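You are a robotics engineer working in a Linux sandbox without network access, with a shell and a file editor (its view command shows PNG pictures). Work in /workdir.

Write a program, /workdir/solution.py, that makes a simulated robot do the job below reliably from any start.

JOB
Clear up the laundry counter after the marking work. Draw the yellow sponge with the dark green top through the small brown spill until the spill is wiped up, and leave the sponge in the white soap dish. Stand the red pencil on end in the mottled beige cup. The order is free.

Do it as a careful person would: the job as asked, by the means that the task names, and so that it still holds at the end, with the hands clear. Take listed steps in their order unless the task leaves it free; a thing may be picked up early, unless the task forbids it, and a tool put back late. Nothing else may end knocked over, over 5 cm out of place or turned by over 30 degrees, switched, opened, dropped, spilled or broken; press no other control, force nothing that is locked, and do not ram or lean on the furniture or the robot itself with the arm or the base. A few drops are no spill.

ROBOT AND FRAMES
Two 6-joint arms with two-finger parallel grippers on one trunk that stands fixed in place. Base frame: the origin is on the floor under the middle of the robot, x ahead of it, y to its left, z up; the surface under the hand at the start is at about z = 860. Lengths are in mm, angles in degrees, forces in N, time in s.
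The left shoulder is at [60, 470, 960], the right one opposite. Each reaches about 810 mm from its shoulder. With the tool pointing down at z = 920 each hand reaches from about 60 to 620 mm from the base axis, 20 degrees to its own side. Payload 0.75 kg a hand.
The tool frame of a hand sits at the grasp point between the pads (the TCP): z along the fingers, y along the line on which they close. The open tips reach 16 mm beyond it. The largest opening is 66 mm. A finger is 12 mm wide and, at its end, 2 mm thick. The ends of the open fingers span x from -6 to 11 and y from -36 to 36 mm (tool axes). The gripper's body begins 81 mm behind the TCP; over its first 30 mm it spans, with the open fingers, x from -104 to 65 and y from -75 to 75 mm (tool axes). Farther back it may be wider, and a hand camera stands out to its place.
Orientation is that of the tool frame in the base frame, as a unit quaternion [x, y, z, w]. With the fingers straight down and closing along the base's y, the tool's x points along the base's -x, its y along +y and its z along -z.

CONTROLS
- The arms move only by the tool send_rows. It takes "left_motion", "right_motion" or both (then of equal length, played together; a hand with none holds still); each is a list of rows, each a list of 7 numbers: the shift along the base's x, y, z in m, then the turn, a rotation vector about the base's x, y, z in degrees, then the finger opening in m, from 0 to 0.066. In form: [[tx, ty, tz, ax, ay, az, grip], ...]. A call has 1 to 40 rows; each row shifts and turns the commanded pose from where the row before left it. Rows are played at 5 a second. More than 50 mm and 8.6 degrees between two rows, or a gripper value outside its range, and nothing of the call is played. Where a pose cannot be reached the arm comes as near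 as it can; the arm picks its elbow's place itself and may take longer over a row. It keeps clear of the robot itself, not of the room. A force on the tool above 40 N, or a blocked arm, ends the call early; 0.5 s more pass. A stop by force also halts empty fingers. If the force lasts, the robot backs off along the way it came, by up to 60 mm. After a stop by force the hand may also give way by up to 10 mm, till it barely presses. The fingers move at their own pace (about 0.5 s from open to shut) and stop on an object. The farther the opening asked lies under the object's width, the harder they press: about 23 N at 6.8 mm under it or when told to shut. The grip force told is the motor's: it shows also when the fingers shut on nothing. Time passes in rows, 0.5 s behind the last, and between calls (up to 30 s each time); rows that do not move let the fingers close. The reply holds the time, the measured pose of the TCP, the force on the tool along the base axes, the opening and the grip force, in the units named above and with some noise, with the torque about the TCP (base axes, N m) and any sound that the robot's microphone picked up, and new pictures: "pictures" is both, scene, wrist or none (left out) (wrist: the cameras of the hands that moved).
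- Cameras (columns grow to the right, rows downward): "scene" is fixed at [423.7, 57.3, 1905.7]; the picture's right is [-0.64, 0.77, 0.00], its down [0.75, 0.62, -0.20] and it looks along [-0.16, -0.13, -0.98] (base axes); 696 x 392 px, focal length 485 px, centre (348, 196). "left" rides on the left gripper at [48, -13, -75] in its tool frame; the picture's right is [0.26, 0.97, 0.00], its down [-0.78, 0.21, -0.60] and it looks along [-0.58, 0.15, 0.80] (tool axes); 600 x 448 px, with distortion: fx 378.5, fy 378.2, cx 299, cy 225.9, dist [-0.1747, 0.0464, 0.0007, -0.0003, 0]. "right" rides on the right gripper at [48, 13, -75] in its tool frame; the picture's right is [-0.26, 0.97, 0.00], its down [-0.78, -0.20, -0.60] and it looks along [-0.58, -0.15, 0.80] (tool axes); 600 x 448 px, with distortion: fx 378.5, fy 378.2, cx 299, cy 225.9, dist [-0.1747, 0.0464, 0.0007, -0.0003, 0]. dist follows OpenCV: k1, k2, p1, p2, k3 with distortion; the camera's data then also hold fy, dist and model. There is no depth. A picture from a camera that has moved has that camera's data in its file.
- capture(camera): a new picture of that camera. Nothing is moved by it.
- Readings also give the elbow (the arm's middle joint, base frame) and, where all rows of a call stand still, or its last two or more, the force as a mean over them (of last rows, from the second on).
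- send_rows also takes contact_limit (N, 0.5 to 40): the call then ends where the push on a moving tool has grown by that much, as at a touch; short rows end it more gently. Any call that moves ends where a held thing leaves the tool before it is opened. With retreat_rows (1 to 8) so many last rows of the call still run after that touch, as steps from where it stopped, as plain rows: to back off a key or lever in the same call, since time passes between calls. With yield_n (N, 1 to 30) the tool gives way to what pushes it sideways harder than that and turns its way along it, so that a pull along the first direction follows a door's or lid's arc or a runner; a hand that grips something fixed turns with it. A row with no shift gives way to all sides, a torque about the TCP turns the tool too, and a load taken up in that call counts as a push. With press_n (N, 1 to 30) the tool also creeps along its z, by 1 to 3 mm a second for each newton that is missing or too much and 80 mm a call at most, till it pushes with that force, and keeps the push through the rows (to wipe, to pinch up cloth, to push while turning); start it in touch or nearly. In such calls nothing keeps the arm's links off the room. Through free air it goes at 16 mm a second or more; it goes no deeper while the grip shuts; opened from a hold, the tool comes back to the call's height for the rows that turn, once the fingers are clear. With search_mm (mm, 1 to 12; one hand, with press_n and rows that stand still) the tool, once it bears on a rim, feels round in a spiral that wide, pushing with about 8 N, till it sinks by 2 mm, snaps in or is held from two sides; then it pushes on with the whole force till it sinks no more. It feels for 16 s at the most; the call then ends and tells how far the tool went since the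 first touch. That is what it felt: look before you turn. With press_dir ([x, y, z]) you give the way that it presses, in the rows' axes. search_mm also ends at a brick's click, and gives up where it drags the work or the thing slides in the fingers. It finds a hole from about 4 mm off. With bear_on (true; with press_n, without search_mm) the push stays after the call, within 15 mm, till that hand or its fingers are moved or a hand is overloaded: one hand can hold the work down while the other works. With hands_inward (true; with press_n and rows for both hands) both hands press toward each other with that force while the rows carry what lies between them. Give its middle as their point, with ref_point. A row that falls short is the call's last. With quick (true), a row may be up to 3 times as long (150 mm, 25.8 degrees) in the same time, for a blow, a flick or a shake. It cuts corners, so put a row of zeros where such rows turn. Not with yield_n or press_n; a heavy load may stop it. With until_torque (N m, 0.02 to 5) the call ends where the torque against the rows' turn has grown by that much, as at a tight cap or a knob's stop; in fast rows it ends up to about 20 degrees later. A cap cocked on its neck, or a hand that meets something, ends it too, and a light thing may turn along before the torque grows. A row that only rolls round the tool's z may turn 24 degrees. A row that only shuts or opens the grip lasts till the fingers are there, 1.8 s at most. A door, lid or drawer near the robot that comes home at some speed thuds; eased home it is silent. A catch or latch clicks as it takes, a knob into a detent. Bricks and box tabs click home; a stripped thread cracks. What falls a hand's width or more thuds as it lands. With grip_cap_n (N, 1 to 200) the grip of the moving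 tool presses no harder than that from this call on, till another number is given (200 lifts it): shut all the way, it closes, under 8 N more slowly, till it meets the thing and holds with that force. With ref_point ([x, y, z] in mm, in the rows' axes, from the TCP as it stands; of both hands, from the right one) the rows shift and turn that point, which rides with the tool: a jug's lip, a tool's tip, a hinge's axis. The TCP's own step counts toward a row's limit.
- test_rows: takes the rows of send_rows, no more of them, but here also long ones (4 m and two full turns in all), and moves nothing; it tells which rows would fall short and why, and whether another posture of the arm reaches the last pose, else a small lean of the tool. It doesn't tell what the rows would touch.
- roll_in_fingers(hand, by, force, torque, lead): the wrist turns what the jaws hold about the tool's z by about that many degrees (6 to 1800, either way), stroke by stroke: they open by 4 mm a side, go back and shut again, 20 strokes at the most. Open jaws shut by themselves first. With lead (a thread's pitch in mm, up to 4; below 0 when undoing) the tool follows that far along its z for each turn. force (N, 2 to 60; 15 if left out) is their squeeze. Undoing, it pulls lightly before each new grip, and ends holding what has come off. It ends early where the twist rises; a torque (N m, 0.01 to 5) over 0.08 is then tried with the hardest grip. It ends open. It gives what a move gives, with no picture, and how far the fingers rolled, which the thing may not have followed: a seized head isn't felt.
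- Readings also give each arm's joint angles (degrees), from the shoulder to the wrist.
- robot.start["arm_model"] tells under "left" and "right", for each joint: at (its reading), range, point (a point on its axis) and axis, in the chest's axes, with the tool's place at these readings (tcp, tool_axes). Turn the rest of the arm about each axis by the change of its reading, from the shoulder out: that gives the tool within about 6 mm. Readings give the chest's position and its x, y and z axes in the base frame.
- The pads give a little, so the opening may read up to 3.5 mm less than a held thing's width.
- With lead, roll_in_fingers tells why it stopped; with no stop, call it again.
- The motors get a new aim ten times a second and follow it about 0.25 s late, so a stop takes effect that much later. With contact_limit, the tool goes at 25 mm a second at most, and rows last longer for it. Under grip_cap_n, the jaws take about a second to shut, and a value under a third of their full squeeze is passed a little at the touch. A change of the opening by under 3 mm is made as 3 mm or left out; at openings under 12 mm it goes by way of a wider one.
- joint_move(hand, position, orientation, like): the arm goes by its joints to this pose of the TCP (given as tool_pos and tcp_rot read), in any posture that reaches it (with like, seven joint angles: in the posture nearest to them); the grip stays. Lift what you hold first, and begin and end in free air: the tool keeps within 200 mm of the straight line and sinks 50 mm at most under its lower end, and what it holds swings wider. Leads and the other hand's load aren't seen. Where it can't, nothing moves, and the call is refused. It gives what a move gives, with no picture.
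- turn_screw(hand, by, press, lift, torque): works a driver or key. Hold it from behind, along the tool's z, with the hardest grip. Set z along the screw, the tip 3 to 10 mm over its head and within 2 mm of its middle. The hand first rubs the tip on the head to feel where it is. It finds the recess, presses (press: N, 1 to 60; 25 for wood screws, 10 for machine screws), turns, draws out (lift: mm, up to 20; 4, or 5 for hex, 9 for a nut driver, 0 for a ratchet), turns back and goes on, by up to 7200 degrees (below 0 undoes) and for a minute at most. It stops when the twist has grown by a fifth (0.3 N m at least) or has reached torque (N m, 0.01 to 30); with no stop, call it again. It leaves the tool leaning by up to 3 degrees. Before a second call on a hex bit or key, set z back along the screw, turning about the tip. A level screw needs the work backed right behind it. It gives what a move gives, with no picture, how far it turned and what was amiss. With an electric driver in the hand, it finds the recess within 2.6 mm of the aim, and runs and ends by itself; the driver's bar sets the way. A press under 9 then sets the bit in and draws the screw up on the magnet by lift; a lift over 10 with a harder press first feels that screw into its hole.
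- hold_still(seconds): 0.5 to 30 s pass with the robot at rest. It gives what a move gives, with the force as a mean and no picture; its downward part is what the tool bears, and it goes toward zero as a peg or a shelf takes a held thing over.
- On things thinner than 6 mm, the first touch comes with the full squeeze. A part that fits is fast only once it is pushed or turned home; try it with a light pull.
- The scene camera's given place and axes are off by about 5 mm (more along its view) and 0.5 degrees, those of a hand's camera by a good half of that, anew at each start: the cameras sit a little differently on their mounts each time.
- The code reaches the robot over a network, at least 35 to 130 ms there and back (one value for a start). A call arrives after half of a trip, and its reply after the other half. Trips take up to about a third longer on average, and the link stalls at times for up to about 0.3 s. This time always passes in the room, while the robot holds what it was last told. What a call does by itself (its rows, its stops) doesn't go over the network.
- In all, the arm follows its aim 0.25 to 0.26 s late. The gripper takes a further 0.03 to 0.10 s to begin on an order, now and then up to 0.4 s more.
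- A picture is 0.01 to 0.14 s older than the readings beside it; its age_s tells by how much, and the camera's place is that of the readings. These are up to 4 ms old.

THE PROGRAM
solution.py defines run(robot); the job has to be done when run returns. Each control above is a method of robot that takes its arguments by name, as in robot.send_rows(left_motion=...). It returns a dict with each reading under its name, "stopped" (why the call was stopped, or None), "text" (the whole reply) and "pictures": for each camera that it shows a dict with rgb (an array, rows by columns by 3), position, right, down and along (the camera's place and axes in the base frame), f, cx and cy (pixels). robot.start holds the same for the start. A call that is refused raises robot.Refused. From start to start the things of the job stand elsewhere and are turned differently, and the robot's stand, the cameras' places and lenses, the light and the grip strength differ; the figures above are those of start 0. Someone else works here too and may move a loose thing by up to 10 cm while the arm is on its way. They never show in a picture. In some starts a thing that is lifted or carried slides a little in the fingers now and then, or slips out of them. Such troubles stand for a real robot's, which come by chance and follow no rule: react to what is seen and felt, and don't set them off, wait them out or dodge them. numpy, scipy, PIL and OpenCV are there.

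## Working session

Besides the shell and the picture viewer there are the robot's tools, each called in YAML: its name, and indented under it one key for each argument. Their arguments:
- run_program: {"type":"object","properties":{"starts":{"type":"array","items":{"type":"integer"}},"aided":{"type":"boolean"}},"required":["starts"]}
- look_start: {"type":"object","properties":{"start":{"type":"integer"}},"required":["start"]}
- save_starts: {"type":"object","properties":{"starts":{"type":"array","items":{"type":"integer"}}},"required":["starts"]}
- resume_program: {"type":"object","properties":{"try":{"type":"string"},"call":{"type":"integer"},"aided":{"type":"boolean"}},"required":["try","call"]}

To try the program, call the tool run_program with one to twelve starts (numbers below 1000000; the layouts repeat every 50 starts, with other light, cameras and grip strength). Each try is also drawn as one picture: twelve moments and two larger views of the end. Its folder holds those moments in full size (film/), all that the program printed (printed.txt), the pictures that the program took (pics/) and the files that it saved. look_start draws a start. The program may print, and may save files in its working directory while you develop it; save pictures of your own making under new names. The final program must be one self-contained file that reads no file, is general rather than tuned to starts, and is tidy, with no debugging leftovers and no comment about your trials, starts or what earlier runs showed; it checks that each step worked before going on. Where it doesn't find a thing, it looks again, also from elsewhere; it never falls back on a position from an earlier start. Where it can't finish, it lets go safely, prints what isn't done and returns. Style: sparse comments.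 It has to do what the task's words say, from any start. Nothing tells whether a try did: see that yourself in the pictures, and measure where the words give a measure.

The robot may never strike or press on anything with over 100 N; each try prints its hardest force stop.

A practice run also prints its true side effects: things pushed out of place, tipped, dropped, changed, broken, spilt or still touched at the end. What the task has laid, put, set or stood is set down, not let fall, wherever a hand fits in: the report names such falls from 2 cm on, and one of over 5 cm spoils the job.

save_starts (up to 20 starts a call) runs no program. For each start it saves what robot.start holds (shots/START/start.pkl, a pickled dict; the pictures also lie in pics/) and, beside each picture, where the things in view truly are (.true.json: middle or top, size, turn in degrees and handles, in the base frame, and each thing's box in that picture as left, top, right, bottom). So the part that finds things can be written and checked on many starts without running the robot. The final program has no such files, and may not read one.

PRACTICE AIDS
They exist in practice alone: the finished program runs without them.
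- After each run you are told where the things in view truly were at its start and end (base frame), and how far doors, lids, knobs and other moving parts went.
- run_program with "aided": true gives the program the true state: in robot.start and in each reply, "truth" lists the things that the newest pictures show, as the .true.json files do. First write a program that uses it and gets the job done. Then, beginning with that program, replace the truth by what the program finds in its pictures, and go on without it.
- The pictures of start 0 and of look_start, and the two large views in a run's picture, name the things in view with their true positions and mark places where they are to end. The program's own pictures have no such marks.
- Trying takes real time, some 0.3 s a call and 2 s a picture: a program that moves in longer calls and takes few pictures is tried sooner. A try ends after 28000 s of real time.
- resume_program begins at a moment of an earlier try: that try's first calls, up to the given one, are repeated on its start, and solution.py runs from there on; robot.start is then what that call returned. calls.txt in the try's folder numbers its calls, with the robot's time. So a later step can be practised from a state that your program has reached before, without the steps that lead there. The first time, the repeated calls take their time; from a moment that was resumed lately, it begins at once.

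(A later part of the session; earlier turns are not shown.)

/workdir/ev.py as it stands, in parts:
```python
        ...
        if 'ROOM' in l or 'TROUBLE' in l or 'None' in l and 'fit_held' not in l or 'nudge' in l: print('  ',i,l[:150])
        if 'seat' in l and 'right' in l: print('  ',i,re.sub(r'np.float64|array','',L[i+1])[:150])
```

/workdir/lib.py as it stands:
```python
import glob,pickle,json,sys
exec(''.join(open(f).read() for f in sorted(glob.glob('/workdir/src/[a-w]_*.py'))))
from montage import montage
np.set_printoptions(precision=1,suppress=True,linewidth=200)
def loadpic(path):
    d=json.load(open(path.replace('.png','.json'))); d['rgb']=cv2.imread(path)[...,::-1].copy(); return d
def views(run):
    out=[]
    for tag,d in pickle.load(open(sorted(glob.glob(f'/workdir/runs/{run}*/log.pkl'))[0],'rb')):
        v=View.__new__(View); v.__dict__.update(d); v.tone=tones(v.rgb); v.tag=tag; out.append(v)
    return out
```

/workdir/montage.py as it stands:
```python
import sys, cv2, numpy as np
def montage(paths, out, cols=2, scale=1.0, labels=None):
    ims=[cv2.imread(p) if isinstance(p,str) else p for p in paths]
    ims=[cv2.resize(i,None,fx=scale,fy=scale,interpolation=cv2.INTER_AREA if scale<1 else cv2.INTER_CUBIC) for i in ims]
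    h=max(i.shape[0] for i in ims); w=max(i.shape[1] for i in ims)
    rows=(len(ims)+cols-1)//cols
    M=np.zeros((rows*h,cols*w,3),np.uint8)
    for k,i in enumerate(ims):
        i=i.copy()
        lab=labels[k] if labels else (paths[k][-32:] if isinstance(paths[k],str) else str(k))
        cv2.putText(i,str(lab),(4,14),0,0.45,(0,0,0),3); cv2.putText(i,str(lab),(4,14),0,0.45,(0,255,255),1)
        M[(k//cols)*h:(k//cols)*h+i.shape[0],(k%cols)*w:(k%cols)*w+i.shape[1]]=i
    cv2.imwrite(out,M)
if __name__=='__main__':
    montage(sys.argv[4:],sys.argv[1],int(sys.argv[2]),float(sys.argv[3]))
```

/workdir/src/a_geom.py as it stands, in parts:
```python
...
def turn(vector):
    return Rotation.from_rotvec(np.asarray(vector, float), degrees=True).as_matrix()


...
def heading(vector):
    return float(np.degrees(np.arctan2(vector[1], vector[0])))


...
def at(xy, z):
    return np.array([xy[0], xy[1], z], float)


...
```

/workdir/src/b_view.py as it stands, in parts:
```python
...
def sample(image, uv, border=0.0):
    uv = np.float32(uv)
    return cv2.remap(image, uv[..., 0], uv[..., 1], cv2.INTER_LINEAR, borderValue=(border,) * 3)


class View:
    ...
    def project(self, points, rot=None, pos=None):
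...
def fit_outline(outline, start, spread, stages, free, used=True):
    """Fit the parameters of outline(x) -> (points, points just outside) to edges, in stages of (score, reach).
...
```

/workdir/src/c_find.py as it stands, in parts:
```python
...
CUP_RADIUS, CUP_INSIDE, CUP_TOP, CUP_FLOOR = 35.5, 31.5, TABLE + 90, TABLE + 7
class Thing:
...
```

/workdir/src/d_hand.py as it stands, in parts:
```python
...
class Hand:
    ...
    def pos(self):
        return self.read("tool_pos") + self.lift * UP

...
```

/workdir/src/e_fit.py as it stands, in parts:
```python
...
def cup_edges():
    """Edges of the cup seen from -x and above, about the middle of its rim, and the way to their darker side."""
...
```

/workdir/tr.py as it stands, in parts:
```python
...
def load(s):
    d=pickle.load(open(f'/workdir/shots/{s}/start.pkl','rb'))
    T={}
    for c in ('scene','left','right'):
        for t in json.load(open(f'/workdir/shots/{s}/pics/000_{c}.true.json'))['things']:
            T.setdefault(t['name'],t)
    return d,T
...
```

View /workdir/tmp/m.png

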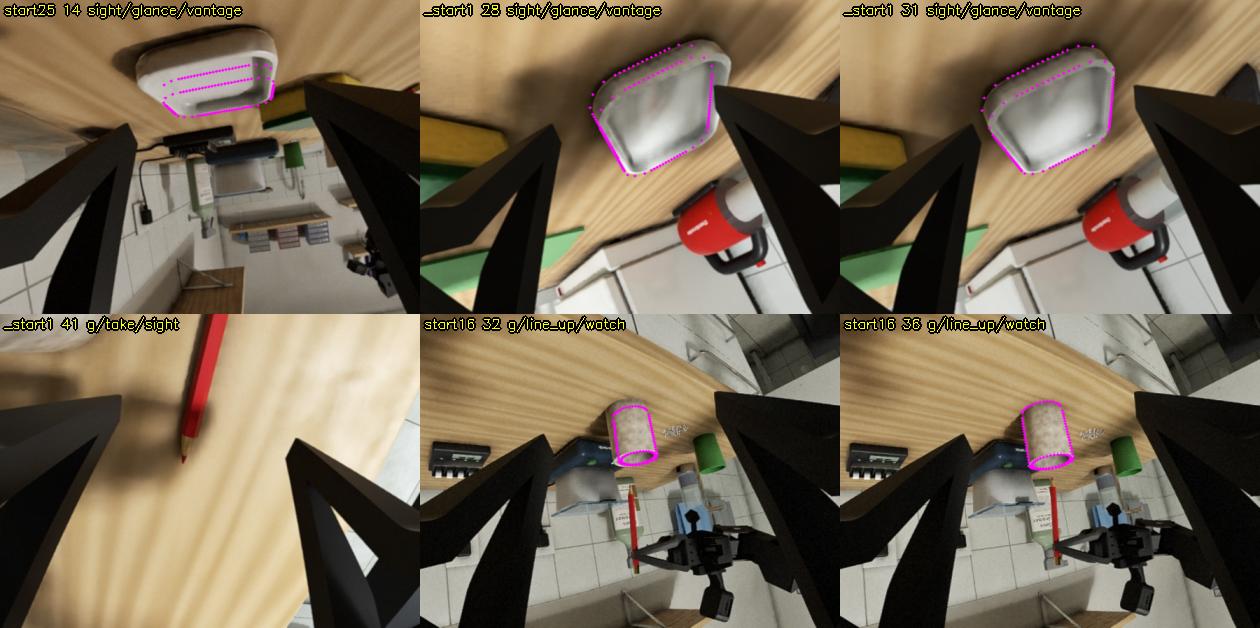

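View /workdir/tmp/a.png

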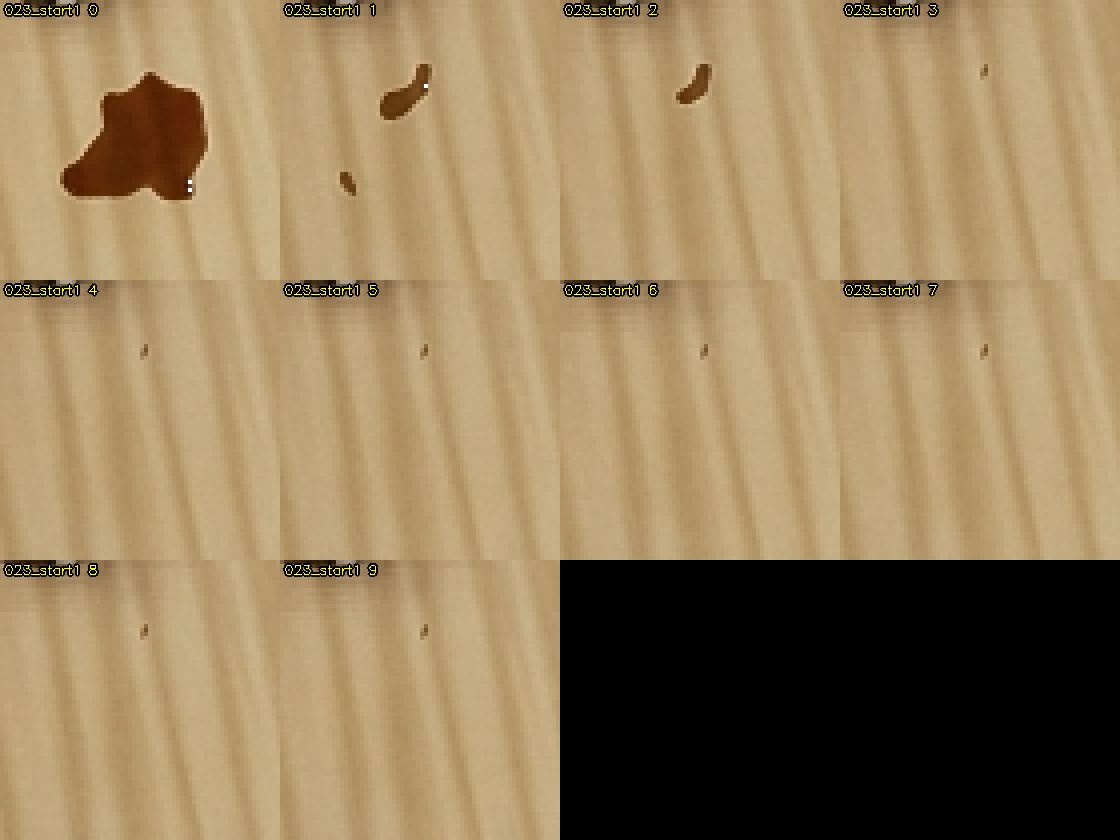

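```bash
cd /workdir && cat > u4.py <<'E'
from lib import *
from tr import *
import os,time
def cands(view,guess,prior=0.0):
    points, darker = cup_edges()
    middle = at(guess.xy, CUP_TOP)
    def outline(x):
        rot = turn([x[3], x[4], 0]) @ turn([0, 0, heading(middle + x[:3] - view.pos)])
        return [view.project(middle + x[:3] + (points + out * darker) @ rot.T) for out in (0.0, 0.5)]
    blue = view.tone[..., 2] - view.tone[..., 1]
    slope = np.dstack(np.gradient(cv2.GaussianBlur(blue, (0, 0), 1.6))[::-1])
    slope = np.float32(slope * (view.free / (0.02 + np.linalg.norm(slope, axis=2)))[..., None])
    uv, outside = outline(np.zeros(5))
    normals = (outside - uv) / np.linalg.norm(outside - uv, axis=1, keepdims=True)
    distance= np.linalg.norm((middle - view.pos)[:2]); res=[]
    for farther in range(-112, 113, 16):
        places = np.array([(distance + farther, 0, CUP_TOP + higher - view.pos[2]) for higher in range(-36, 37, 2)]); best=(0,None)
        for aside in range(-120, 121, 2):
            frame = turn([0, 0, heading(middle - view.pos) + np.degrees(aside / distance)])
            votes = -(sample(slope, view.project(view.pos + (places[:, None] + points) @ frame.T)) * normals).sum(2).mean(1)
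            best = max(best, (votes.max(), view.pos + frame @ places[np.argmax(votes)] - middle), key=first)
        res.append((best[0],farther,best[1]))
    out=[]
    for vo,f,st in sorted(res,key=first)[::-1][:4]:
        x, share, sup = fit_outline(outline, np.r_[st, 0, 0], [30, 30, 30, 3, 3], [(blue, reach) for reach in (7, 5, 4, 3)], view.free)
        out.append((vo,f,share,sup,x))
    return out
if __name__=='__main__':
  for run in sorted(os.listdir('runs')):
    if not any(run.startswith(a) for a in sys.argv[1:]) or not os.path.exists(f'runs/{run}/log.pkl'): continue
    T=load(int(run.split('start')[1])%50)[1]['brush cup']
    for k,v in enumerate(views(run)):
        if v.tag.endswith('watch'):
            print(run,k,' | '.join(f"v{vo:.2f} f{f} s{sh:.2f} u{su:.0f} {np.linalg.norm(x[:3]):.0f}" for vo,f,sh,su,x in cands(v,Thing(T['centre']))))
E
python3 u4.py 022 023
```

```text
022_start0 30 v0.43 f16 s0.86 u39 19 | v0.43 f32 s0.88 u39 19 | v0.35 f48 s0.88 u40 19 | v0.28 f96 s0.33 u15 119
022_start0 31 v0.55 f0 s0.86 u41 20 | v0.41 f16 s0.85 u41 20 | v0.32 f-16 s0.86 u41 20 | v0.25 f32 s0.76 u34 21
022_start24 25 v0.48 f64 s0.62 u25 29 | v0.47 f80 s0.61 u24 32 | v0.47 f32 s0.76 u34 8 | v0.45 f48 s0.76 u35 8
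022_start24 26 v0.42 f32 s0.70 u31 21 | v0.39 f16 s0.69 u31 21 | v0.34 f0 s0.69 u31 20 | v0.26 f96 s0.38 u16 84
022_start7 30 v0.54 f16 s0.86 u42 5 | v0.52 f0 s0.89 u44 5 | v0.47 f32 s0.82 u41 5 | v0.44 f64 s0.67 u31 28
022_start7 31 v0.45 f16 s0.73 u39 8 | v0.44 f0 s0.72 u38 8 | v0.40 f32 s0.81 u42 8 | v0.39 f112 s0.56 u29 60
023_start0 25 v0.46 f16 s0.81 u38 17 | v0.41 f32 s0.83 u38 17 | v0.37 f48 s0.83 u39 17 | v0.32 f64 s0.76 u32 18
023_start0 26 v0.59 f0 s0.87 u41 14 | v0.44 f16 s0.86 u41 14 | v0.34 f32 s0.88 u41 14 | v0.29 f-16 s0.56 u25 15
023_start1 43 v0.42 f16 s0.68 u32 14 | v0.37 f0 s0.68 u32 14 | v0.35 f112 s0.55 u24 73 | v0.35 f32 s0.71 u33 14
023_start1 46 v0.47 f32 s0.72 u33 14 | v0.46 f16 s0.74 u33 14 | v0.42 f48 s0.64 u28 15 | v0.38 f64 s0.63 u26 26
023_start1 47 v0.47 f16 s0.75 u38 11 | v0.43 f96 s0.50 u25 55 | v0.42 f80 s0.59 u27 37 | v0.40 f0 s0.75 u38 11
023_start16 32 v0.51 f64 s0.64 u26 65 | v0.50 f48 s0.61 u24 42 | v0.45 f32 s0.75 u35 11 | v0.40 f0 s0.82 u37 11
023_start16 34 v0.49 f48 s0.66 u28 16 | v0.48 f64 s0.63 u25 67 | v0.46 f32 s0.74 u34 10 | v0.42 f80 s0.63 u25 73
023_start16 36 v0.49 f48 s0.76 u35 11 | v0.47 f64 s0.62 u25 60 | v0.45 f32 s0.76 u36 11 | v0.39 f80 s0.68 u26 65
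023_start16 37 v0.44 f32 s0.69 u34 8 | v0.43 f48 s0.71 u34 8 | v0.42 f64 s0.73 u35 8 | v0.41 f80 s0.63 u31 10
023_start25 31 v0.50 f32 s0.61 u27 14 | v0.49 f48 s0.51 u23 16 | v0.42 f0 s0.71 u34 14 | v0.41 f64 s0.56 u21 43
023_start25 32 v0.47 f16 s0.68 u32 3 | v0.43 f0 s0.66 u31 4 | v0.37 f32 s0.66 u31 3 | v0.35 f64 s0.62 u26 12
023_start25 33 v0.50 f48 s0.63 u28 14 | v0.48 f32 s0.73 u36 14 | v0.44 f0 s0.73 u36 14 | v0.41 f16 s0.73 u36 15
023_start25 34 v0.46 f16 s0.66 u32 4 | v0.45 f0 s0.65 u31 5 | v0.37 f32 s0.67 u32 4 | v0.35 f48 s0.68 u28 14
023_start29 26 v0.51 f16 s0.66 u32 5 | v0.48 f32 s0.70 u33 4 | v0.41 f0 s0.68 u33 5 | v0.39 f64 s0.65 u27 17
023_start29 27 v0.46 f0 s0.75 u37 4 | v0.42 f16 s0.76 u37 4 | v0.40 f80 s0.53 u24 38 | v0.36 f64 s0.62 u27 12
023_start37 25 v0.41 f64 s0.57 u25 31 | v0.39 f48 s0.59 u28 23 | v0.38 f16 s0.68 u34 22 | v0.38 f80 s0.38 u18 30
023_start37 26 v0.49 f16 s0.79 u38 8 | v0.36 f32 s0.81 u38 8 | v0.34 f0 s0.80 u39 8 | v0.32 f96 s0.52 u24 55
023_start4 25 v0.44 f64 s0.62 u24 28 | v0.43 f16 s0.79 u33 12 | v0.42 f32 s0.81 u34 12 | v0.42 f0 s0.81 u34 12
023_start4 26 v0.43 f16 s0.81 u32 9 | v0.39 f0 s0.83 u32 9 | v0.39 f32 s0.81 u32 9 | v0.34 f48 s0.73 u26 14
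023_start7 25 v0.51 f0 s0.78 u40 4 | v0.49 f32 s0.88 u43 4 | v0.49 f16 s0.88 u44 4 | v0.42 f48 s0.66 u32 11
023_start7 26 v0.49 f16 s0.79 u41 8 | v0.44 f32 s0.80 u40 8 | v0.39 f112 s0.54 u28 74 | v0.37 f96 s0.63 u32 30
```

```bash
cd /workdir && cat > mz.py <<'E'
"""crops round the fitted outline: mz.py cols zoom RUN:[idx].."""
from lib import *
ims=[];L=[]; z=float(sys.argv[2])
for a in sys.argv[3:]:
    run,_,sel=a.partition(':'); log=pickle.load(open(sorted(glob.glob(f'runs/{run}*/log.pkl'))[0],'rb'))
    for k in eval(sel):
        tag,d=log[k]; c=np.int32(np.clip((d['dbg'].max(0)+d['dbg'].min(0))/2,[130,130],[470,318]))-130
        im=cv2.resize(d['rgb'][c[1]:c[1]+260,c[0]:c[0]+260,::-1],None,fx=z,fy=z,interpolation=cv2.INTER_CUBIC)
        for u in d['dbg']: cv2.circle(im,tuple(np.int32(np.clip(((u-c)+0.5)*z-0.5,-999,2000)*16)),20,(255,0,255),-1,16,4)
        ims.append(im); L.append(f'{run[-7:]} {k}')
montage(ims,'tmp/m.png',int(sys.argv[1]),1,L)
E
python3 mz.py 3 1.6 "023_start1:[27,30,31]" "023_start25:[13]" "023_start0:[13]" "023_start29:[13]"; grep -h -B1 fit_dish runs/023_*/notes.txt | sed 's/np.float64//g; s/array//g' | cut -c1-130 | grep -v '^--'
```

```text
13 call 43 sight/glance/vantage right [ 539.  -169.9  986.8] [-66.  14.] 65.7 0.0
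     fit_dish {'yaw': (112.16), 'score': (0.84), 'centre': ([ 604.8, -244.5,  877.1]), 'tilt': ([2.1, 2.2, 0. ])}
14 call 45 sight/glance/vantage right [ 578.1 -191.7  928.9] [-67.  34.] 65.7 0.1
     fit_dish {'yaw': (110.9), 'score': (0.81), 'centre': ([ 609.5, -248.2,  876.6]), 'tilt': ([-1.4, -0.1, -0. ])}
27 call 98 sight/glance/vantage right [ 555.6 -164.6  959.4] [-234.   13.] 65.5 0.0
     fit_dish {'yaw': (133.7), 'score': (0.86), 'centre': ([ 541.5, -106.5,  862.8]), 'tilt': ([ 7.3, -3.5, -0.2])}
28 call 100 sight/glance/vantage right [488.1 -76.1 927.7] [-46.  34.] 65.5 0.1
     fit_dish None
30 call 107 sight/glance/vantage right [ 556.5 -165.1  962. ] [-234.   13.] 65.5 0.1
     fit_dish {'yaw': (134.5), 'score': (0.89), 'centre': ([ 536.4, -115.5,  877.4]), 'tilt': ([-5.2,  5.1, -0. ])}
31 call 110 sight/glance/vantage right [495.5 -62.5 932.1] [-45.  35.] 65.5 0.0
     fit_dish {'yaw': (130.87), 'score': (0.87), 'centre': ([ 558. , -114.9,  888.4]), 'tilt': ([-1.5, -0.2, -0. ])}
20 call 74 sight/glance/vantage right [461.3 -69.1 976.6] [-24.  18.] 66.0 0.1
     fit_dish {'yaw': (156.34), 'score': (0.83), 'centre': ([568.9, -94.7, 864.1]), 'tilt': ([-1.3,  2.6,  0. ])}
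21 call 76 sight/glance/vantage right [485.6 -55.4 925.7] [-23.  50.] 66.0 0.0
     fit_dish {'yaw': (155.36), 'score': (0.95), 'centre': ([ 573.2, -100.5,  867.2]), 'tilt': ([-2.3,  0.5, -0. ])}
13 call 43 sight/glance/vantage right [ 575.3 -198.8  955.5] [89. 19.] 65.6 0.1
     fit_dish {'yaw': (93.06), 'score': (0.96), 'centre': ([ 592.9, -113.8,  871.8]), 'tilt': ([-0. , -0.4,  0. ])}
14 call 45 sight/glance/vantage right [ 595.5 -208.4  929.1] [-268.   51.] 65.6 0.0
     fit_dish None
16 call 54 sight/glance/vantage right [ 576.4 -200.7  952.7] [88. 19.] 65.6 0.0
     fit_dish {'yaw': (93.04), 'score': (0.97), 'centre': ([ 592.8, -113.6,  875.7]), 'tilt': ([ 0. , -0.1, -0. ])}
17 call 56 sight/glance/vantage right [ 597.3 -206.1  929.6] [-268.   50.] 65.6 0.1
     fit_dish None
19 call 64 sight/glance/vantage right [ 574.9 -199.1  954. ] [89. 19.] 65.6 0.1
     fit_dish {'yaw': (92.88), 'score': (0.91), 'centre': ([ 592.5, -114.8,  877.1]), 'tilt': ([-0.5,  1.2, -0. ])}
20 call 66 sight/glance/vantage right [ 598.4 -207.3  927.3] [-268.   50.] 65.6 0.0
     fit_dish {'yaw': (92.89), 'score': (0.96), 'centre': ([ 600.2, -112.4,  882. ]), 'tilt': ([ 1.3, -1.5, -0. ])}
14 call 43 sight/glance/vantage right [ 594.  -247.4  981.4] [-264.   17.] 65.8 0.0
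     fit_dish {'yaw': (95.14), 'score': (0.97), 'centre': ([ 608.8, -155. ,  871.9]), 'tilt': ([-0.1, -1.1,  0. ])}
15 call 45 sight/glance/vantage right [ 612.8 -236.   928.4] [-266.   43.] 65.8 0.1
     fit_dish {'yaw': (95.99), 'score': (0.88), 'centre': ([ 607.2, -151.8,  877. ]), 'tilt': ([-0.1,  3.9,  0. ])}
13 call 42 sight/glance/vantage right [ 582.7 -214.9  978.7] [71. 18.] 65.7 0.1
     fit_dish {'yaw': (70.99), 'score': (0.83), 'centre': ([ 628.2, -125.2,  884.9]), 'tilt': ([-0.9, -0.2,  0. ])}
14 call 44 sight/glance/vantage right [ 602.1 -199.6  933.5] [71. 44.] 65.7 0.0
     fit_dish {'yaw': (72.72), 'score': (0.92), 'centre': ([ 619.6, -118. ,  869.9]), 'tilt': ([0.9, 0.6, 0. ])}
13 call 45 sight/glance/vantage right [ 590.  -227.5  981.7] [-241.   15.] 65.8 0.0
     fit_dish {'yaw': (117.16), 'score': (0.87), 'centre': ([ 581.7, -129. ,  877.9]), 'tilt': ([ 1.8, -2.6, -0. ])}
14 call 47 sight/glance/vantage right [ 619.6 -234.8  928.4] [-244.   37.] 65.8 0.1
     fit_dish {'yaw': (117.29), 'score': (0.96), 'centre': ([ 578.8, -130. ,  874.4]), 'tilt': ([-2. ,  3.7, -0. ])}
13 call 42 sight/glance/vantage right [ 537.5 -185.   983.2] [-12.  15.] 65.9 0.2
     fit_dish {'yaw': (170.13), 'score': (0.8), 'centre': ([ 637.2, -189.8,  886. ]), 'tilt': ([ 1.4, -0.7,  0. ])}
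14 call 44 sight/glance/vantage right [ 571.1 -180.2  932.4] [-9. 32.] 65.9 0.0
     fit_dish {'yaw': (170.02), 'score': (0.82), 'centre': ([ 633.8, -193.1,  875.4]), 'tilt': ([-0.3, -0.2, -0. ])}Traceback (most recent call last):
  File "/workdir/mz.py", line 7, in <module>
    tag,d=log[k]; c=np.int32(np.clip((d['dbg'].max(0)+d['dbg'].min(0))/2,[130,130],[470,318]))-130
                                      ~^^^^^^^
KeyError: 'dbg'
```

View /workdir/tmp/m.png

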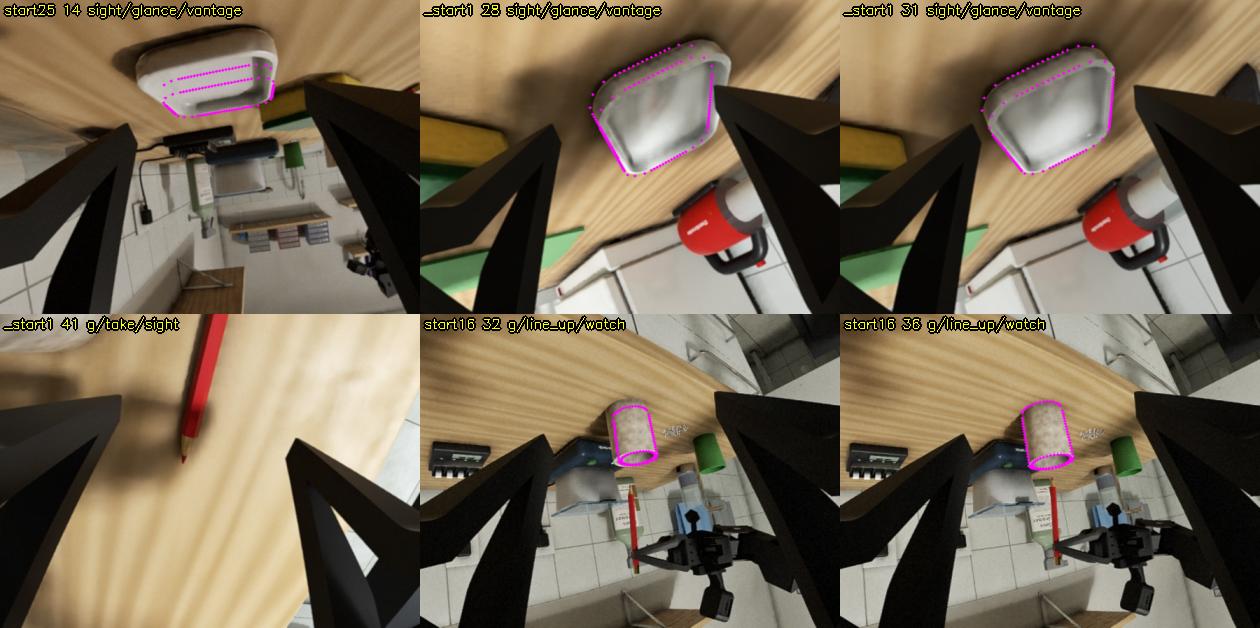

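```bash
cd /workdir && python3 mz.py 3 1.6 "023_start1:[27,30,31]" "023_start25:[13]" "023_start0:[13]" "023_start29:[14]"
```

```text
(no output)
```

View /workdir/tmp/m.png

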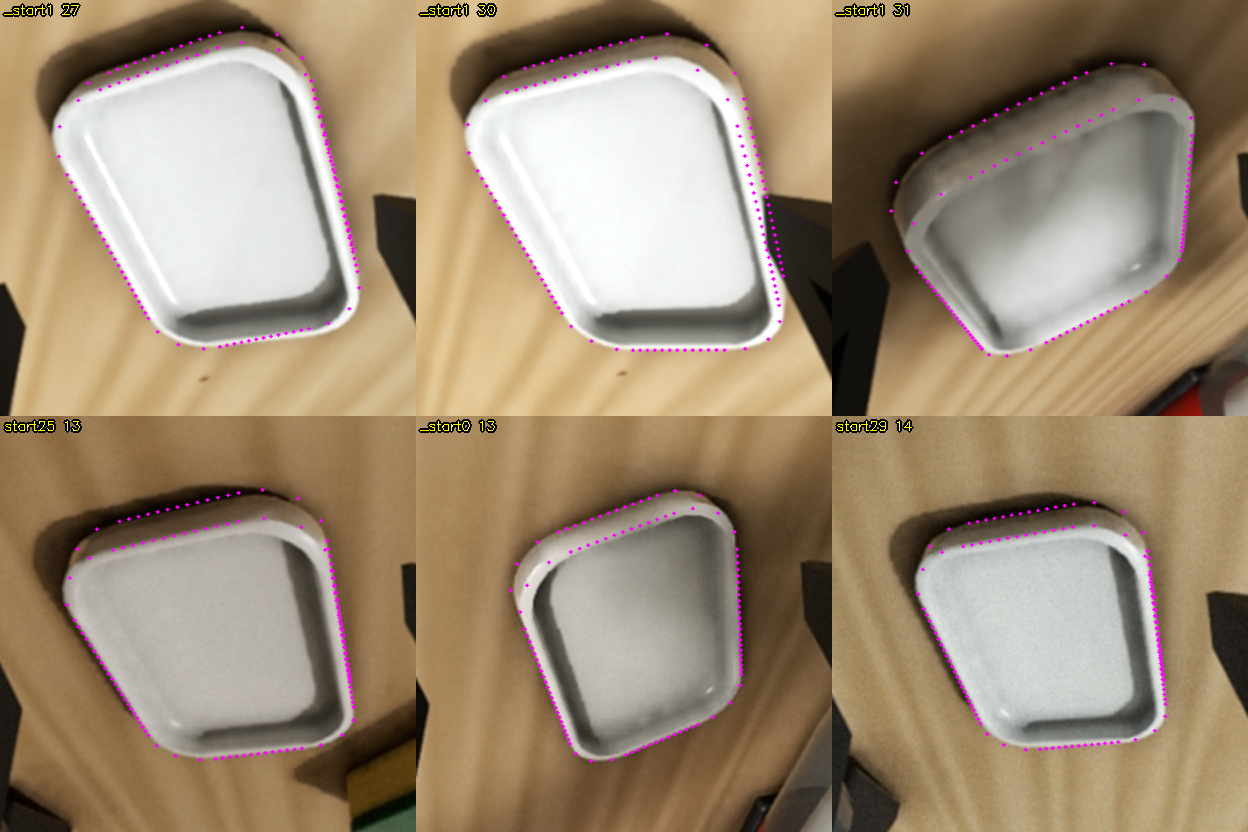

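```bash
cd /workdir && ls && wc -l src/*.py && cat build.sh
```

```text
__pycache__
a1.py
a10.py
a2.py
a3.py
a4.py
a5.py
a6.py
a7.py
a8.py
a9.py
b1.py
b2.py
build.sh
c1.py
c2.py
d1.py
ev.py
exp
f1.py
f2.py
f3.py
g1.py
h1.py
h2.py
k.py
k2.py
kin.py
lib.py
m.py
montage.py
mz.py
o1.py
p1.py
p2.py
pics
plot.py
pnp.py
q1.py
q2.py
runs
s1.py
s2.py
s3.py
s4.py
s5.py
shots
solution.py
src
start0
t1.py
t2.py
tmp
tr.py
u1.py
u2.py
u3.py
u4.py
v.py
   93 src/a_geom.py
   95 src/b_view.py
  191 src/c_find.py
  278 src/d_hand.py
  226 src/e_fit.py
  180 src/f_counter.py
  337 src/g_sponge.py
  203 src/h_pencil.py
   30 src/w_run.py
 1633 total
#!/bin/bash
cd /workdir; cat src/[a-w]_*.py "$@" > solution.py; python3 -m py_compile solution.py && wc -l solution.py
```

```bash
cd /workdir && cat src/a_geom.py src/b_view.py src/c_find.py
```

```text
"""Wipe the spill with the sponge, leave it in the soap dish, and stand the pencil in the cup."""
import copy
import itertools

import cv2
import numpy as np
from scipy import ndimage
from scipy.optimize import least_squares
from scipy.spatial.transform import Rotation

TABLE = 860.0
UP = np.array([0.0, 0.0, 1.0])
DOWN = np.diag([-1.0, 1.0, -1.0])
OPEN = 66.0
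TIP = 16.0


def first(option):
    return option[0]


def turn(vector):
    return Rotation.from_rotvec(np.asarray(vector, float), degrees=True).as_matrix()


def turn_of(matrix):
    return Rotation.from_matrix(matrix).as_rotvec(degrees=True)


def wrap(angle, period=360.0):
    return (angle + period / 2) % period - period / 2


def heading(vector):
    return float(np.degrees(np.arctan2(vector[1], vector[0])))


def toward(yaw):
    return np.array([np.cos(np.radians(yaw)), np.sin(np.radians(yaw)), 0.0])


def at(xy, z):
    return np.array([xy[0], xy[1], z], float)


def attitude(yaw, pitch=0.0):
    """Fingers down, the camera facing yaw; pitch swings the fingers toward yaw."""
    return turn([0, 0, yaw]) @ turn([0, -pitch, 0]) @ DOWN


def yaw_pitch(rot):
    yaw = heading(rot[:, 1]) - 90
    return yaw, float(np.degrees(np.arctan2(rot[:, 2] @ toward(yaw), -rot[2, 2])))


class Kinematics:
    def __init__(self, model, chest):
        self.used = [i for i, (low, high) in enumerate(model["range"]) if high > low]
        self.zero, self.limits, points, axes = (
            np.array(model[key], float)[self.used] for key in ("at", "range", "point", "axis"))
        self.points = points + chest
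        self.axes = axes / np.linalg.norm(axes, axis=1, keepdims=True)
        self.tcp = np.array(model["tcp"]) + chest
        self.rot = Rotation.from_matrix(np.array(model["tool_axes"]).T).as_matrix()

    def forward(self, joints):
        rot, shift, points, axes = np.eye(3), np.zeros(3), [], []
        steps = turn(self.axes * (joints - self.zero)[:, None])
        for point, axis, step in zip(self.points, self.axes, steps):
            points.append(rot @ point + shift)
            axes.append(rot @ axis)
            shift = shift + rot @ (point - step @ point)
            rot = rot @ step
        tcp, axes = rot @ self.tcp + shift, np.array(axes)
        jacobian = np.vstack([np.radians(np.cross(axes, tcp - np.array(points)).T), axes.T])
        return tcp, rot @ self.rot, jacobian

    def inverse(self, pos, rot, joints):
        """The joint angles for a pose, found from a nearby posture, or None."""
        joints = np.array(joints, float)
        for _ in range(25):
            tcp, now, jacobian = self.forward(joints)
            miss = np.r_[pos - tcp, turn_of(rot @ now.T)]
            if np.abs(miss).max() < 0.02:
                return joints
            step = np.linalg.solve(jacobian.T @ jacobian + 1e-3 * np.eye(6), jacobian.T @ miss)
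            joints += step * min(1.0, 20 / np.abs(step).max())
        return None

    def margin(self, joints):
        if joints is None:
            return -1.0
        return float(min((joints - self.limits[:, 0]).min(), (self.limits[:, 1] - joints).min()))


def tones(rgb):
    """Log red/green, log green/blue and log brightness, relative to the counter's wood."""
    log = np.log(rgb.astype(np.float32) + 6)
    tone = np.dstack([log[..., 0] - log[..., 1], log[..., 1] - log[..., 2], log[..., 1]])
    red, yellow, light = np.moveaxis(tone, 2, 0)
    wood = (red > 0.06) & (red < 0.36) & (yellow > 0.19) & (yellow < 0.55) & (light > 4.4)
    usual = np.median(tone[wood], axis=0) if wood.mean() > 0.02 else [0.15, 0.31, 5.0]
    return tone - np.float32(usual)


def ramp(value, zero, one):
    return np.clip((value - zero) / (one - zero), 0, 1)


def sample(image, uv, border=0.0):
    uv = np.float32(uv)
    return cv2.remap(image, uv[..., 0], uv[..., 1], cv2.INTER_LINEAR, borderValue=(border,) * 3)


class View:
    """A picture with its camera's pose."""

    def __init__(self, picture, rot=None, pos=None):
        self.rgb = picture["rgb"]
        self.tone = tones(self.rgb)
        self.focal = np.array([picture["f"], picture.get("fy", picture["f"])])
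        self.centre = np.array([picture["cx"], picture["cy"]])
        self.dist = np.array(picture.get("dist", np.zeros(5)), float)
        axes = np.array([picture["right"], picture["down"], picture["along"]], float).T
        self.rot = Rotation.from_matrix(axes).as_matrix() if rot is None else rot
        self.pos = np.array(picture["position"], float) if pos is None else pos
        self.free = np.ones(self.rgb.shape[:2], np.float32)

    def project(self, points, rot=None, pos=None):
        rot, pos = (self.rot, self.pos) if rot is None else (rot, pos)
        local = (np.asarray(points, float) - pos) @ rot
        depth = np.maximum(local[..., 2], 1e-3 + 0.2 * np.abs(local[..., :2]).max(-1))
        x, y = local[..., 0] / depth, local[..., 1] / depth
        k1, k2, p1, p2, k3 = self.dist
        r = x * x + y * y
        gain = 1 + r * (k1 + r * (k2 + r * k3))
        return self.centre + self.focal * np.stack(
            [x * gain + 2 * p1 * x * y + p2 * (r + 2 * x * x),
             y * gain + p1 * (r + 2 * y * y) + 2 * p2 * x * y], -1)

    def rays(self, uv):
        flat = ((np.asarray(uv, float) - self.centre) / self.focal).reshape(-1, 1, 2)
        flat = cv2.undistortPointsIter(flat, np.eye(3), self.dist, None, None, (3, 30, 1e-8))[:, 0]
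        return np.c_[flat, np.ones(len(flat))] @ self.rot.T

    def hit(self, uv, z):
        rays = self.rays(uv)
        return self.pos + rays * (z - self.pos[2]) / np.minimum(rays[:, 2:], -1e-3)


def edge_offsets(score, free, uv, normals, reach):
    """Along each normal, where score falls most steeply, and by how much."""
    steps = np.arange(-reach - 2, reach + 3)
    line = uv[:, None] + steps[None, :, None] * normals[:, None]
    profile, seen = sample(score, line), sample(free, line) > 0.99
    fall = (profile[:, :-4] + profile[:, 1:-3] - profile[:, 3:-1] - profile[:, 4:]) / 2
    fall *= seen[:, :-4] & seen[:, 4:]
    best = np.clip(np.argmax(fall * (1 - 0.3 * np.abs(steps[2:-2]) / reach), 1), 1, 2 * reach - 1)
    before, peak, after = (fall[np.arange(len(uv)), best + k] for k in (-1, 0, 1))
    nudge = np.clip(0.5 * (after - before) / np.maximum(2 * peak - before - after, 1e-6), -1, 1)
    return best - reach + nudge, peak * (before > 0) * (after > 0)


def fit_outline(outline, start, spread, stages, free, used=True):
    """Fit the parameters of outline(x) -> (points, points just outside) to edges, in stages of (score, reach).

    Returns them with the share of visible points that lie on an edge, and those edges' summed strength."""
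    x, spread = np.array(start, float), np.array(spread, float)
    for score, reach in stages:
        uv, outside = outline(x)
        normals = (outside - uv) / np.linalg.norm(outside - uv, axis=1, keepdims=True)
        offset, strength = edge_offsets(np.float32(score), free, uv, normals, reach)
        good = (strength > 0.09) & used
        if good.sum() < 8:
            return x, 0.0, 0
        edges, weight = uv + normals * offset[:, None], np.minimum(strength[good], 0.6)

        def misses(x):
            return ((outline(x)[0] - edges) * normals).sum(1)[good]

        def residuals(x):
            miss = misses(x)
            return np.r_[weight * miss / (1 + (miss / (0.3 * reach)) ** 2) ** 0.35, (x - start) / spread]

        x = least_squares(residuals, x, x_scale=spread, max_nfev=8).x
    close = np.abs(misses(x)) < 2.0
    visible = (sample(free, uv[None])[0] > 0.99) & used
    return x, close.sum() / max(1, visible.sum()), weight[close].sum()


CELL = 2.0
CORNER = np.array([200.0, -500.0])
GRID = CORNER + CELL * np.dstack(np.mgrid[:290, :510])

SPONGE = (47.5, 32.5, 7.0)  # half length, half width, corner radius
SPONGE_TOP = TABLE + 32
DISH = (55.0, 40.0, 20.0)
DISH_TOP = TABLE + 16
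PENCIL_HALF, PAINT_HALF, PENCIL_RADIUS = 65.0, 51.0, 4.5
CUP_RADIUS, CUP_INSIDE, CUP_TOP, CUP_FLOOR = 35.5, 31.5, TABLE + 90, TABLE + 7


class Thing:
    def __init__(self, xy, yaw=0.0, score=1.0):
        self.xy, self.yaw, self.score = np.array(xy[:2], float), float(yaw), float(score)

    def local(self, xy):
        return (np.asarray(xy)[..., :2] - self.xy) @ turn([0, 0, self.yaw])[:2, :2]


def cells_of(points):
    return tuple(np.clip(np.int32((points[:, :2] - CORNER) / CELL), 0, np.array(GRID.shape[:2]) - 1).T)


def box_distance(local, shape):
    """Signed distance from a rounded rectangle."""
    over = np.abs(local) - np.array(shape[:2]) + shape[2]
    return np.linalg.norm(np.maximum(over, 0), axis=-1) + np.minimum(over.max(-1), 0) - shape[2]


def green(tone):
    return ramp(tone[..., 0], -0.3, -0.8) * ramp(tone[..., 1], -0.25, 0.0)


def greenish(tone):
    """Green also where it is seen at a slant and looks pale."""
    return ramp(tone[..., 0] - 0.5 * np.minimum(tone[..., 1], 0), -0.13, -0.38)


def grey(tone):
    return ramp(tone[..., 1], -0.05, -0.19) * ramp(np.abs(tone[..., 0] + 0.12), 0.26, 0.16)


def white(tone):
    return grey(tone) * ramp(tone[..., 2], -1.2, -0.6)


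def red(tone):
    return ramp(tone[..., 0] - 0.55 * np.maximum(tone[..., 1], 0), 0.2, 0.55)


def brown(tone):
    return ramp(tone[..., 1], 0.25, 0.6) * ramp(tone[..., 0], 0.12, 0.3) * (1 - red(tone))


def wooden(tone):
    """Bare counter, in light or in shadow."""
    shade = np.clip(-tone[..., 2], 0, 1.2)
    return (ramp(np.abs(tone[..., 0] - 0.06 * shade), 0.2, 0.12)
            * ramp(np.abs(tone[..., 1] - 0.07 * shade - 0.03), 0.24, 0.15)
            * ramp(tone[..., 2], -2.2, -1.7))


def from_above(view, score, z):
    """score and the seen area, resampled onto the counter's grid at height z."""
    uv = view.project(np.dstack([GRID, np.full(GRID.shape[:2], z)]))
    seen = np.float32(sample(view.free, uv) > 0.99)
    return sample(np.float32(score), uv) * seen, seen


def best_box(view, score, z, shape, inner, outer, allowed, step=6, in_view=0.0):
    """The best place for a rounded rectangle with score in the band inner and none in outer."""
    score, seen = from_above(view, score, z)
    reach = int((np.hypot(*shape[:2]) + outer[1]) / CELL) + 1
    offsets = CELL * np.dstack(np.mgrid[-reach:reach + 1, -reach:reach + 1])
    best = Thing((0, 0), 0, -1)
    for yaw in range(0, 180, step):
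        distance = box_distance(Thing((0, 0), yaw).local(offsets), shape)
        means = []
        for (low, high), least in ((inner, 0.8), (outer, 0.3)):
            kernel = np.float32((distance > low) & (distance <= high))
            total, share = (cv2.filter2D(image, -1, kernel / kernel.sum(), borderType=cv2.BORDER_CONSTANT)
                            for image in (score, seen))
            means.append(total / np.maximum(share, least))
        fit = (means[0] - 1.3 * means[1] - 1.5 * np.maximum(in_view - share, 0)) * allowed
        cell = np.unravel_index(np.argmax(fit), fit.shape)
        if fit[cell] > best.score:
            best = Thing(GRID[cell], yaw, fit[cell])
    return best


def region(near=None, radius=160.0):
    inside = (GRID[..., 0] > 240) & (GRID[..., 0] < 730) & (np.abs(GRID[..., 1]) < 470)
    return inside if near is None else inside & (np.linalg.norm(GRID - near, axis=2) < radius)


def find_sponge(view, allowed):
    allowed = allowed & (GRID[..., 1] < 330)
    found = best_box(view, green(view.tone), SPONGE_TOP, SPONGE, (-99, -2), (4, 12), allowed)
    return found if found.score > 0.55 else None


def find_dish(view, allowed):
    found = best_box(view, white(view.tone), DISH_TOP - 4, DISH, (-99, -2), (4, 12), allowed, in_view=0.85)
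    return found if found.score > 0.55 else None


def find_pencil(view, allowed):
    score = red(view.tone)
    shape, allowed = (PAINT_HALF, 3.0, 0.0), allowed & (GRID[..., 1] > GRID[..., 0] - 650)
    found = best_box(view, score, TABLE + PENCIL_RADIUS, shape, (-99, 0), (6, 12), allowed, 4)
    if found.score < 0.35:
        return None
    weight = from_above(view, score, TABLE + PENCIL_RADIUS)[0]
    weight *= box_distance(found.local(GRID), (PAINT_HALF + 15, 10.0, 0.0)) < 0
    points, weight = GRID[weight > 0.3], weight[weight > 0.3]
    middle = np.average(points, 0, weight)
    axis = np.linalg.eigh(np.cov(points.T, aweights=weight))[1][:, 1]
    ends = np.percentile((points - middle) @ axis, [1, 99])
    return Thing(middle + axis * ends.mean(), heading(axis), found.score)


def ring(radius, count=48):
    angles = np.linspace(0, 2 * np.pi, count, endpoint=False)
    return radius * np.c_[np.cos(angles), np.sin(angles)]


def cup_outline(view, xy, rot=None, pos=None):
    """Points on the cup's silhouette, and points just outside them."""
    eye = view.pos if pos is None else pos
    normals = ring(1.0)
    facing = normals @ (eye[:2] - xy) > CUP_RADIUS
    z = np.where(facing, TABLE + 2, CUP_TOP)
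    radius = np.where(facing, CUP_RADIUS - 1.5, CUP_RADIUS)[:, None]
    return [view.project(np.c_[xy + normals * (radius + out), z], rot, pos) for out in (0, 1)]


def find_cup(view, allowed):
    """A pale ring at the rim's height, round a darker inside, on a grey body that stands on wood."""
    light, seen = from_above(view, view.tone[..., 2], CUP_TOP)
    pale = from_above(view, white(view.tone), CUP_TOP)[0]
    votes = np.zeros_like(light)
    for normal in ring(1.0, 32):
        def shifted(image, radius):
            shift = np.float32([[1, 0, -normal[1] * radius / CELL], [0, 1, -normal[0] * radius / CELL]])
            return cv2.warpAffine(image, shift, image.shape[::-1])
        rim = np.maximum(shifted(light, CUP_RADIUS - 1), shifted(light, CUP_RADIUS - 3))
        rise = ramp(rim - shifted(light, CUP_RADIUS - 8), 0.0, 0.2) * shifted(seen, CUP_RADIUS - 8)
        votes += rise * shifted(pale, CUP_RADIUS - 2) / 32
    votes *= allowed
    peaks = np.argwhere((votes == ndimage.maximum_filter(votes, 9)) & (votes > 0.2))
    best, body, wood = None, np.float32(1 - wooden(view.tone)), np.float32(wooden(view.tone))
    for cell in sorted(map(tuple, peaks), key=lambda c: -votes[c])[:12]:
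        near = tuple(slice(max(c - 2, 0), c + 3) for c in cell)
        weight = np.maximum(votes[near] - 0.7 * votes[cell], 0).ravel()
        xy = np.average(GRID[near].reshape(-1, 2), 0, weight)
        edge, outside = cup_outline(view, xy)
        filled = sample(body, (edge - 5 * (outside - edge))[None]).mean()
        alone = sample(wood, (edge + 7 * (outside - edge))[None]).mean()
        score = votes[cell] * (0.4 + 0.6 * filled) * (0.4 + 0.6 * alone)
        if score > 0.3 and (best is None or score > best.score):
            best = Thing(xy, 0, score)
    return best


def find_spill(view, allowed, least=250.0):
    """The grid points of the largest brown patch that lies on wood, or None."""
    wet = (from_above(view, brown(view.tone), TABLE)[0] > 0.5) & allowed
    wood = from_above(view, wooden(view.tone), TABLE)[0]
    labels, count = ndimage.label(ndimage.binary_opening(wet))
    best = None
    for label in range(1, count + 1):
        patch = labels == label
        area = patch.sum() * CELL ** 2
        if least < area < 12000 and (best is None or patch.sum() > len(best)):
            around = ndimage.binary_dilation(patch, iterations=5) & ~ndimage.binary_dilation(patch, iterations=2)
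            if wood[around].mean() > 0.65:
                best = GRID[patch]
    return best


def is_clean(view, spill):
    """Whether bare wood shows where the spill was, no browner than round about."""
    tone, middle = view.tone, spill.mean(0)
    stain = from_above(view, tone[..., 0] + tone[..., 1] + 0.13 * np.minimum(tone[..., 2], 0), TABLE)[0]
    wood = from_above(view, wooden(tone), TABLE)[0] > 0.5
    cells = cells_of(spill)
    return (wood[cells].mean() > 0.95 and find_spill(view, region(middle, 110), 60) is None
            and cv2.GaussianBlur(stain, (0, 0), 2.5)[cells].max() < np.median(stain[region(middle, 80) & wood]) + 0.22)
```

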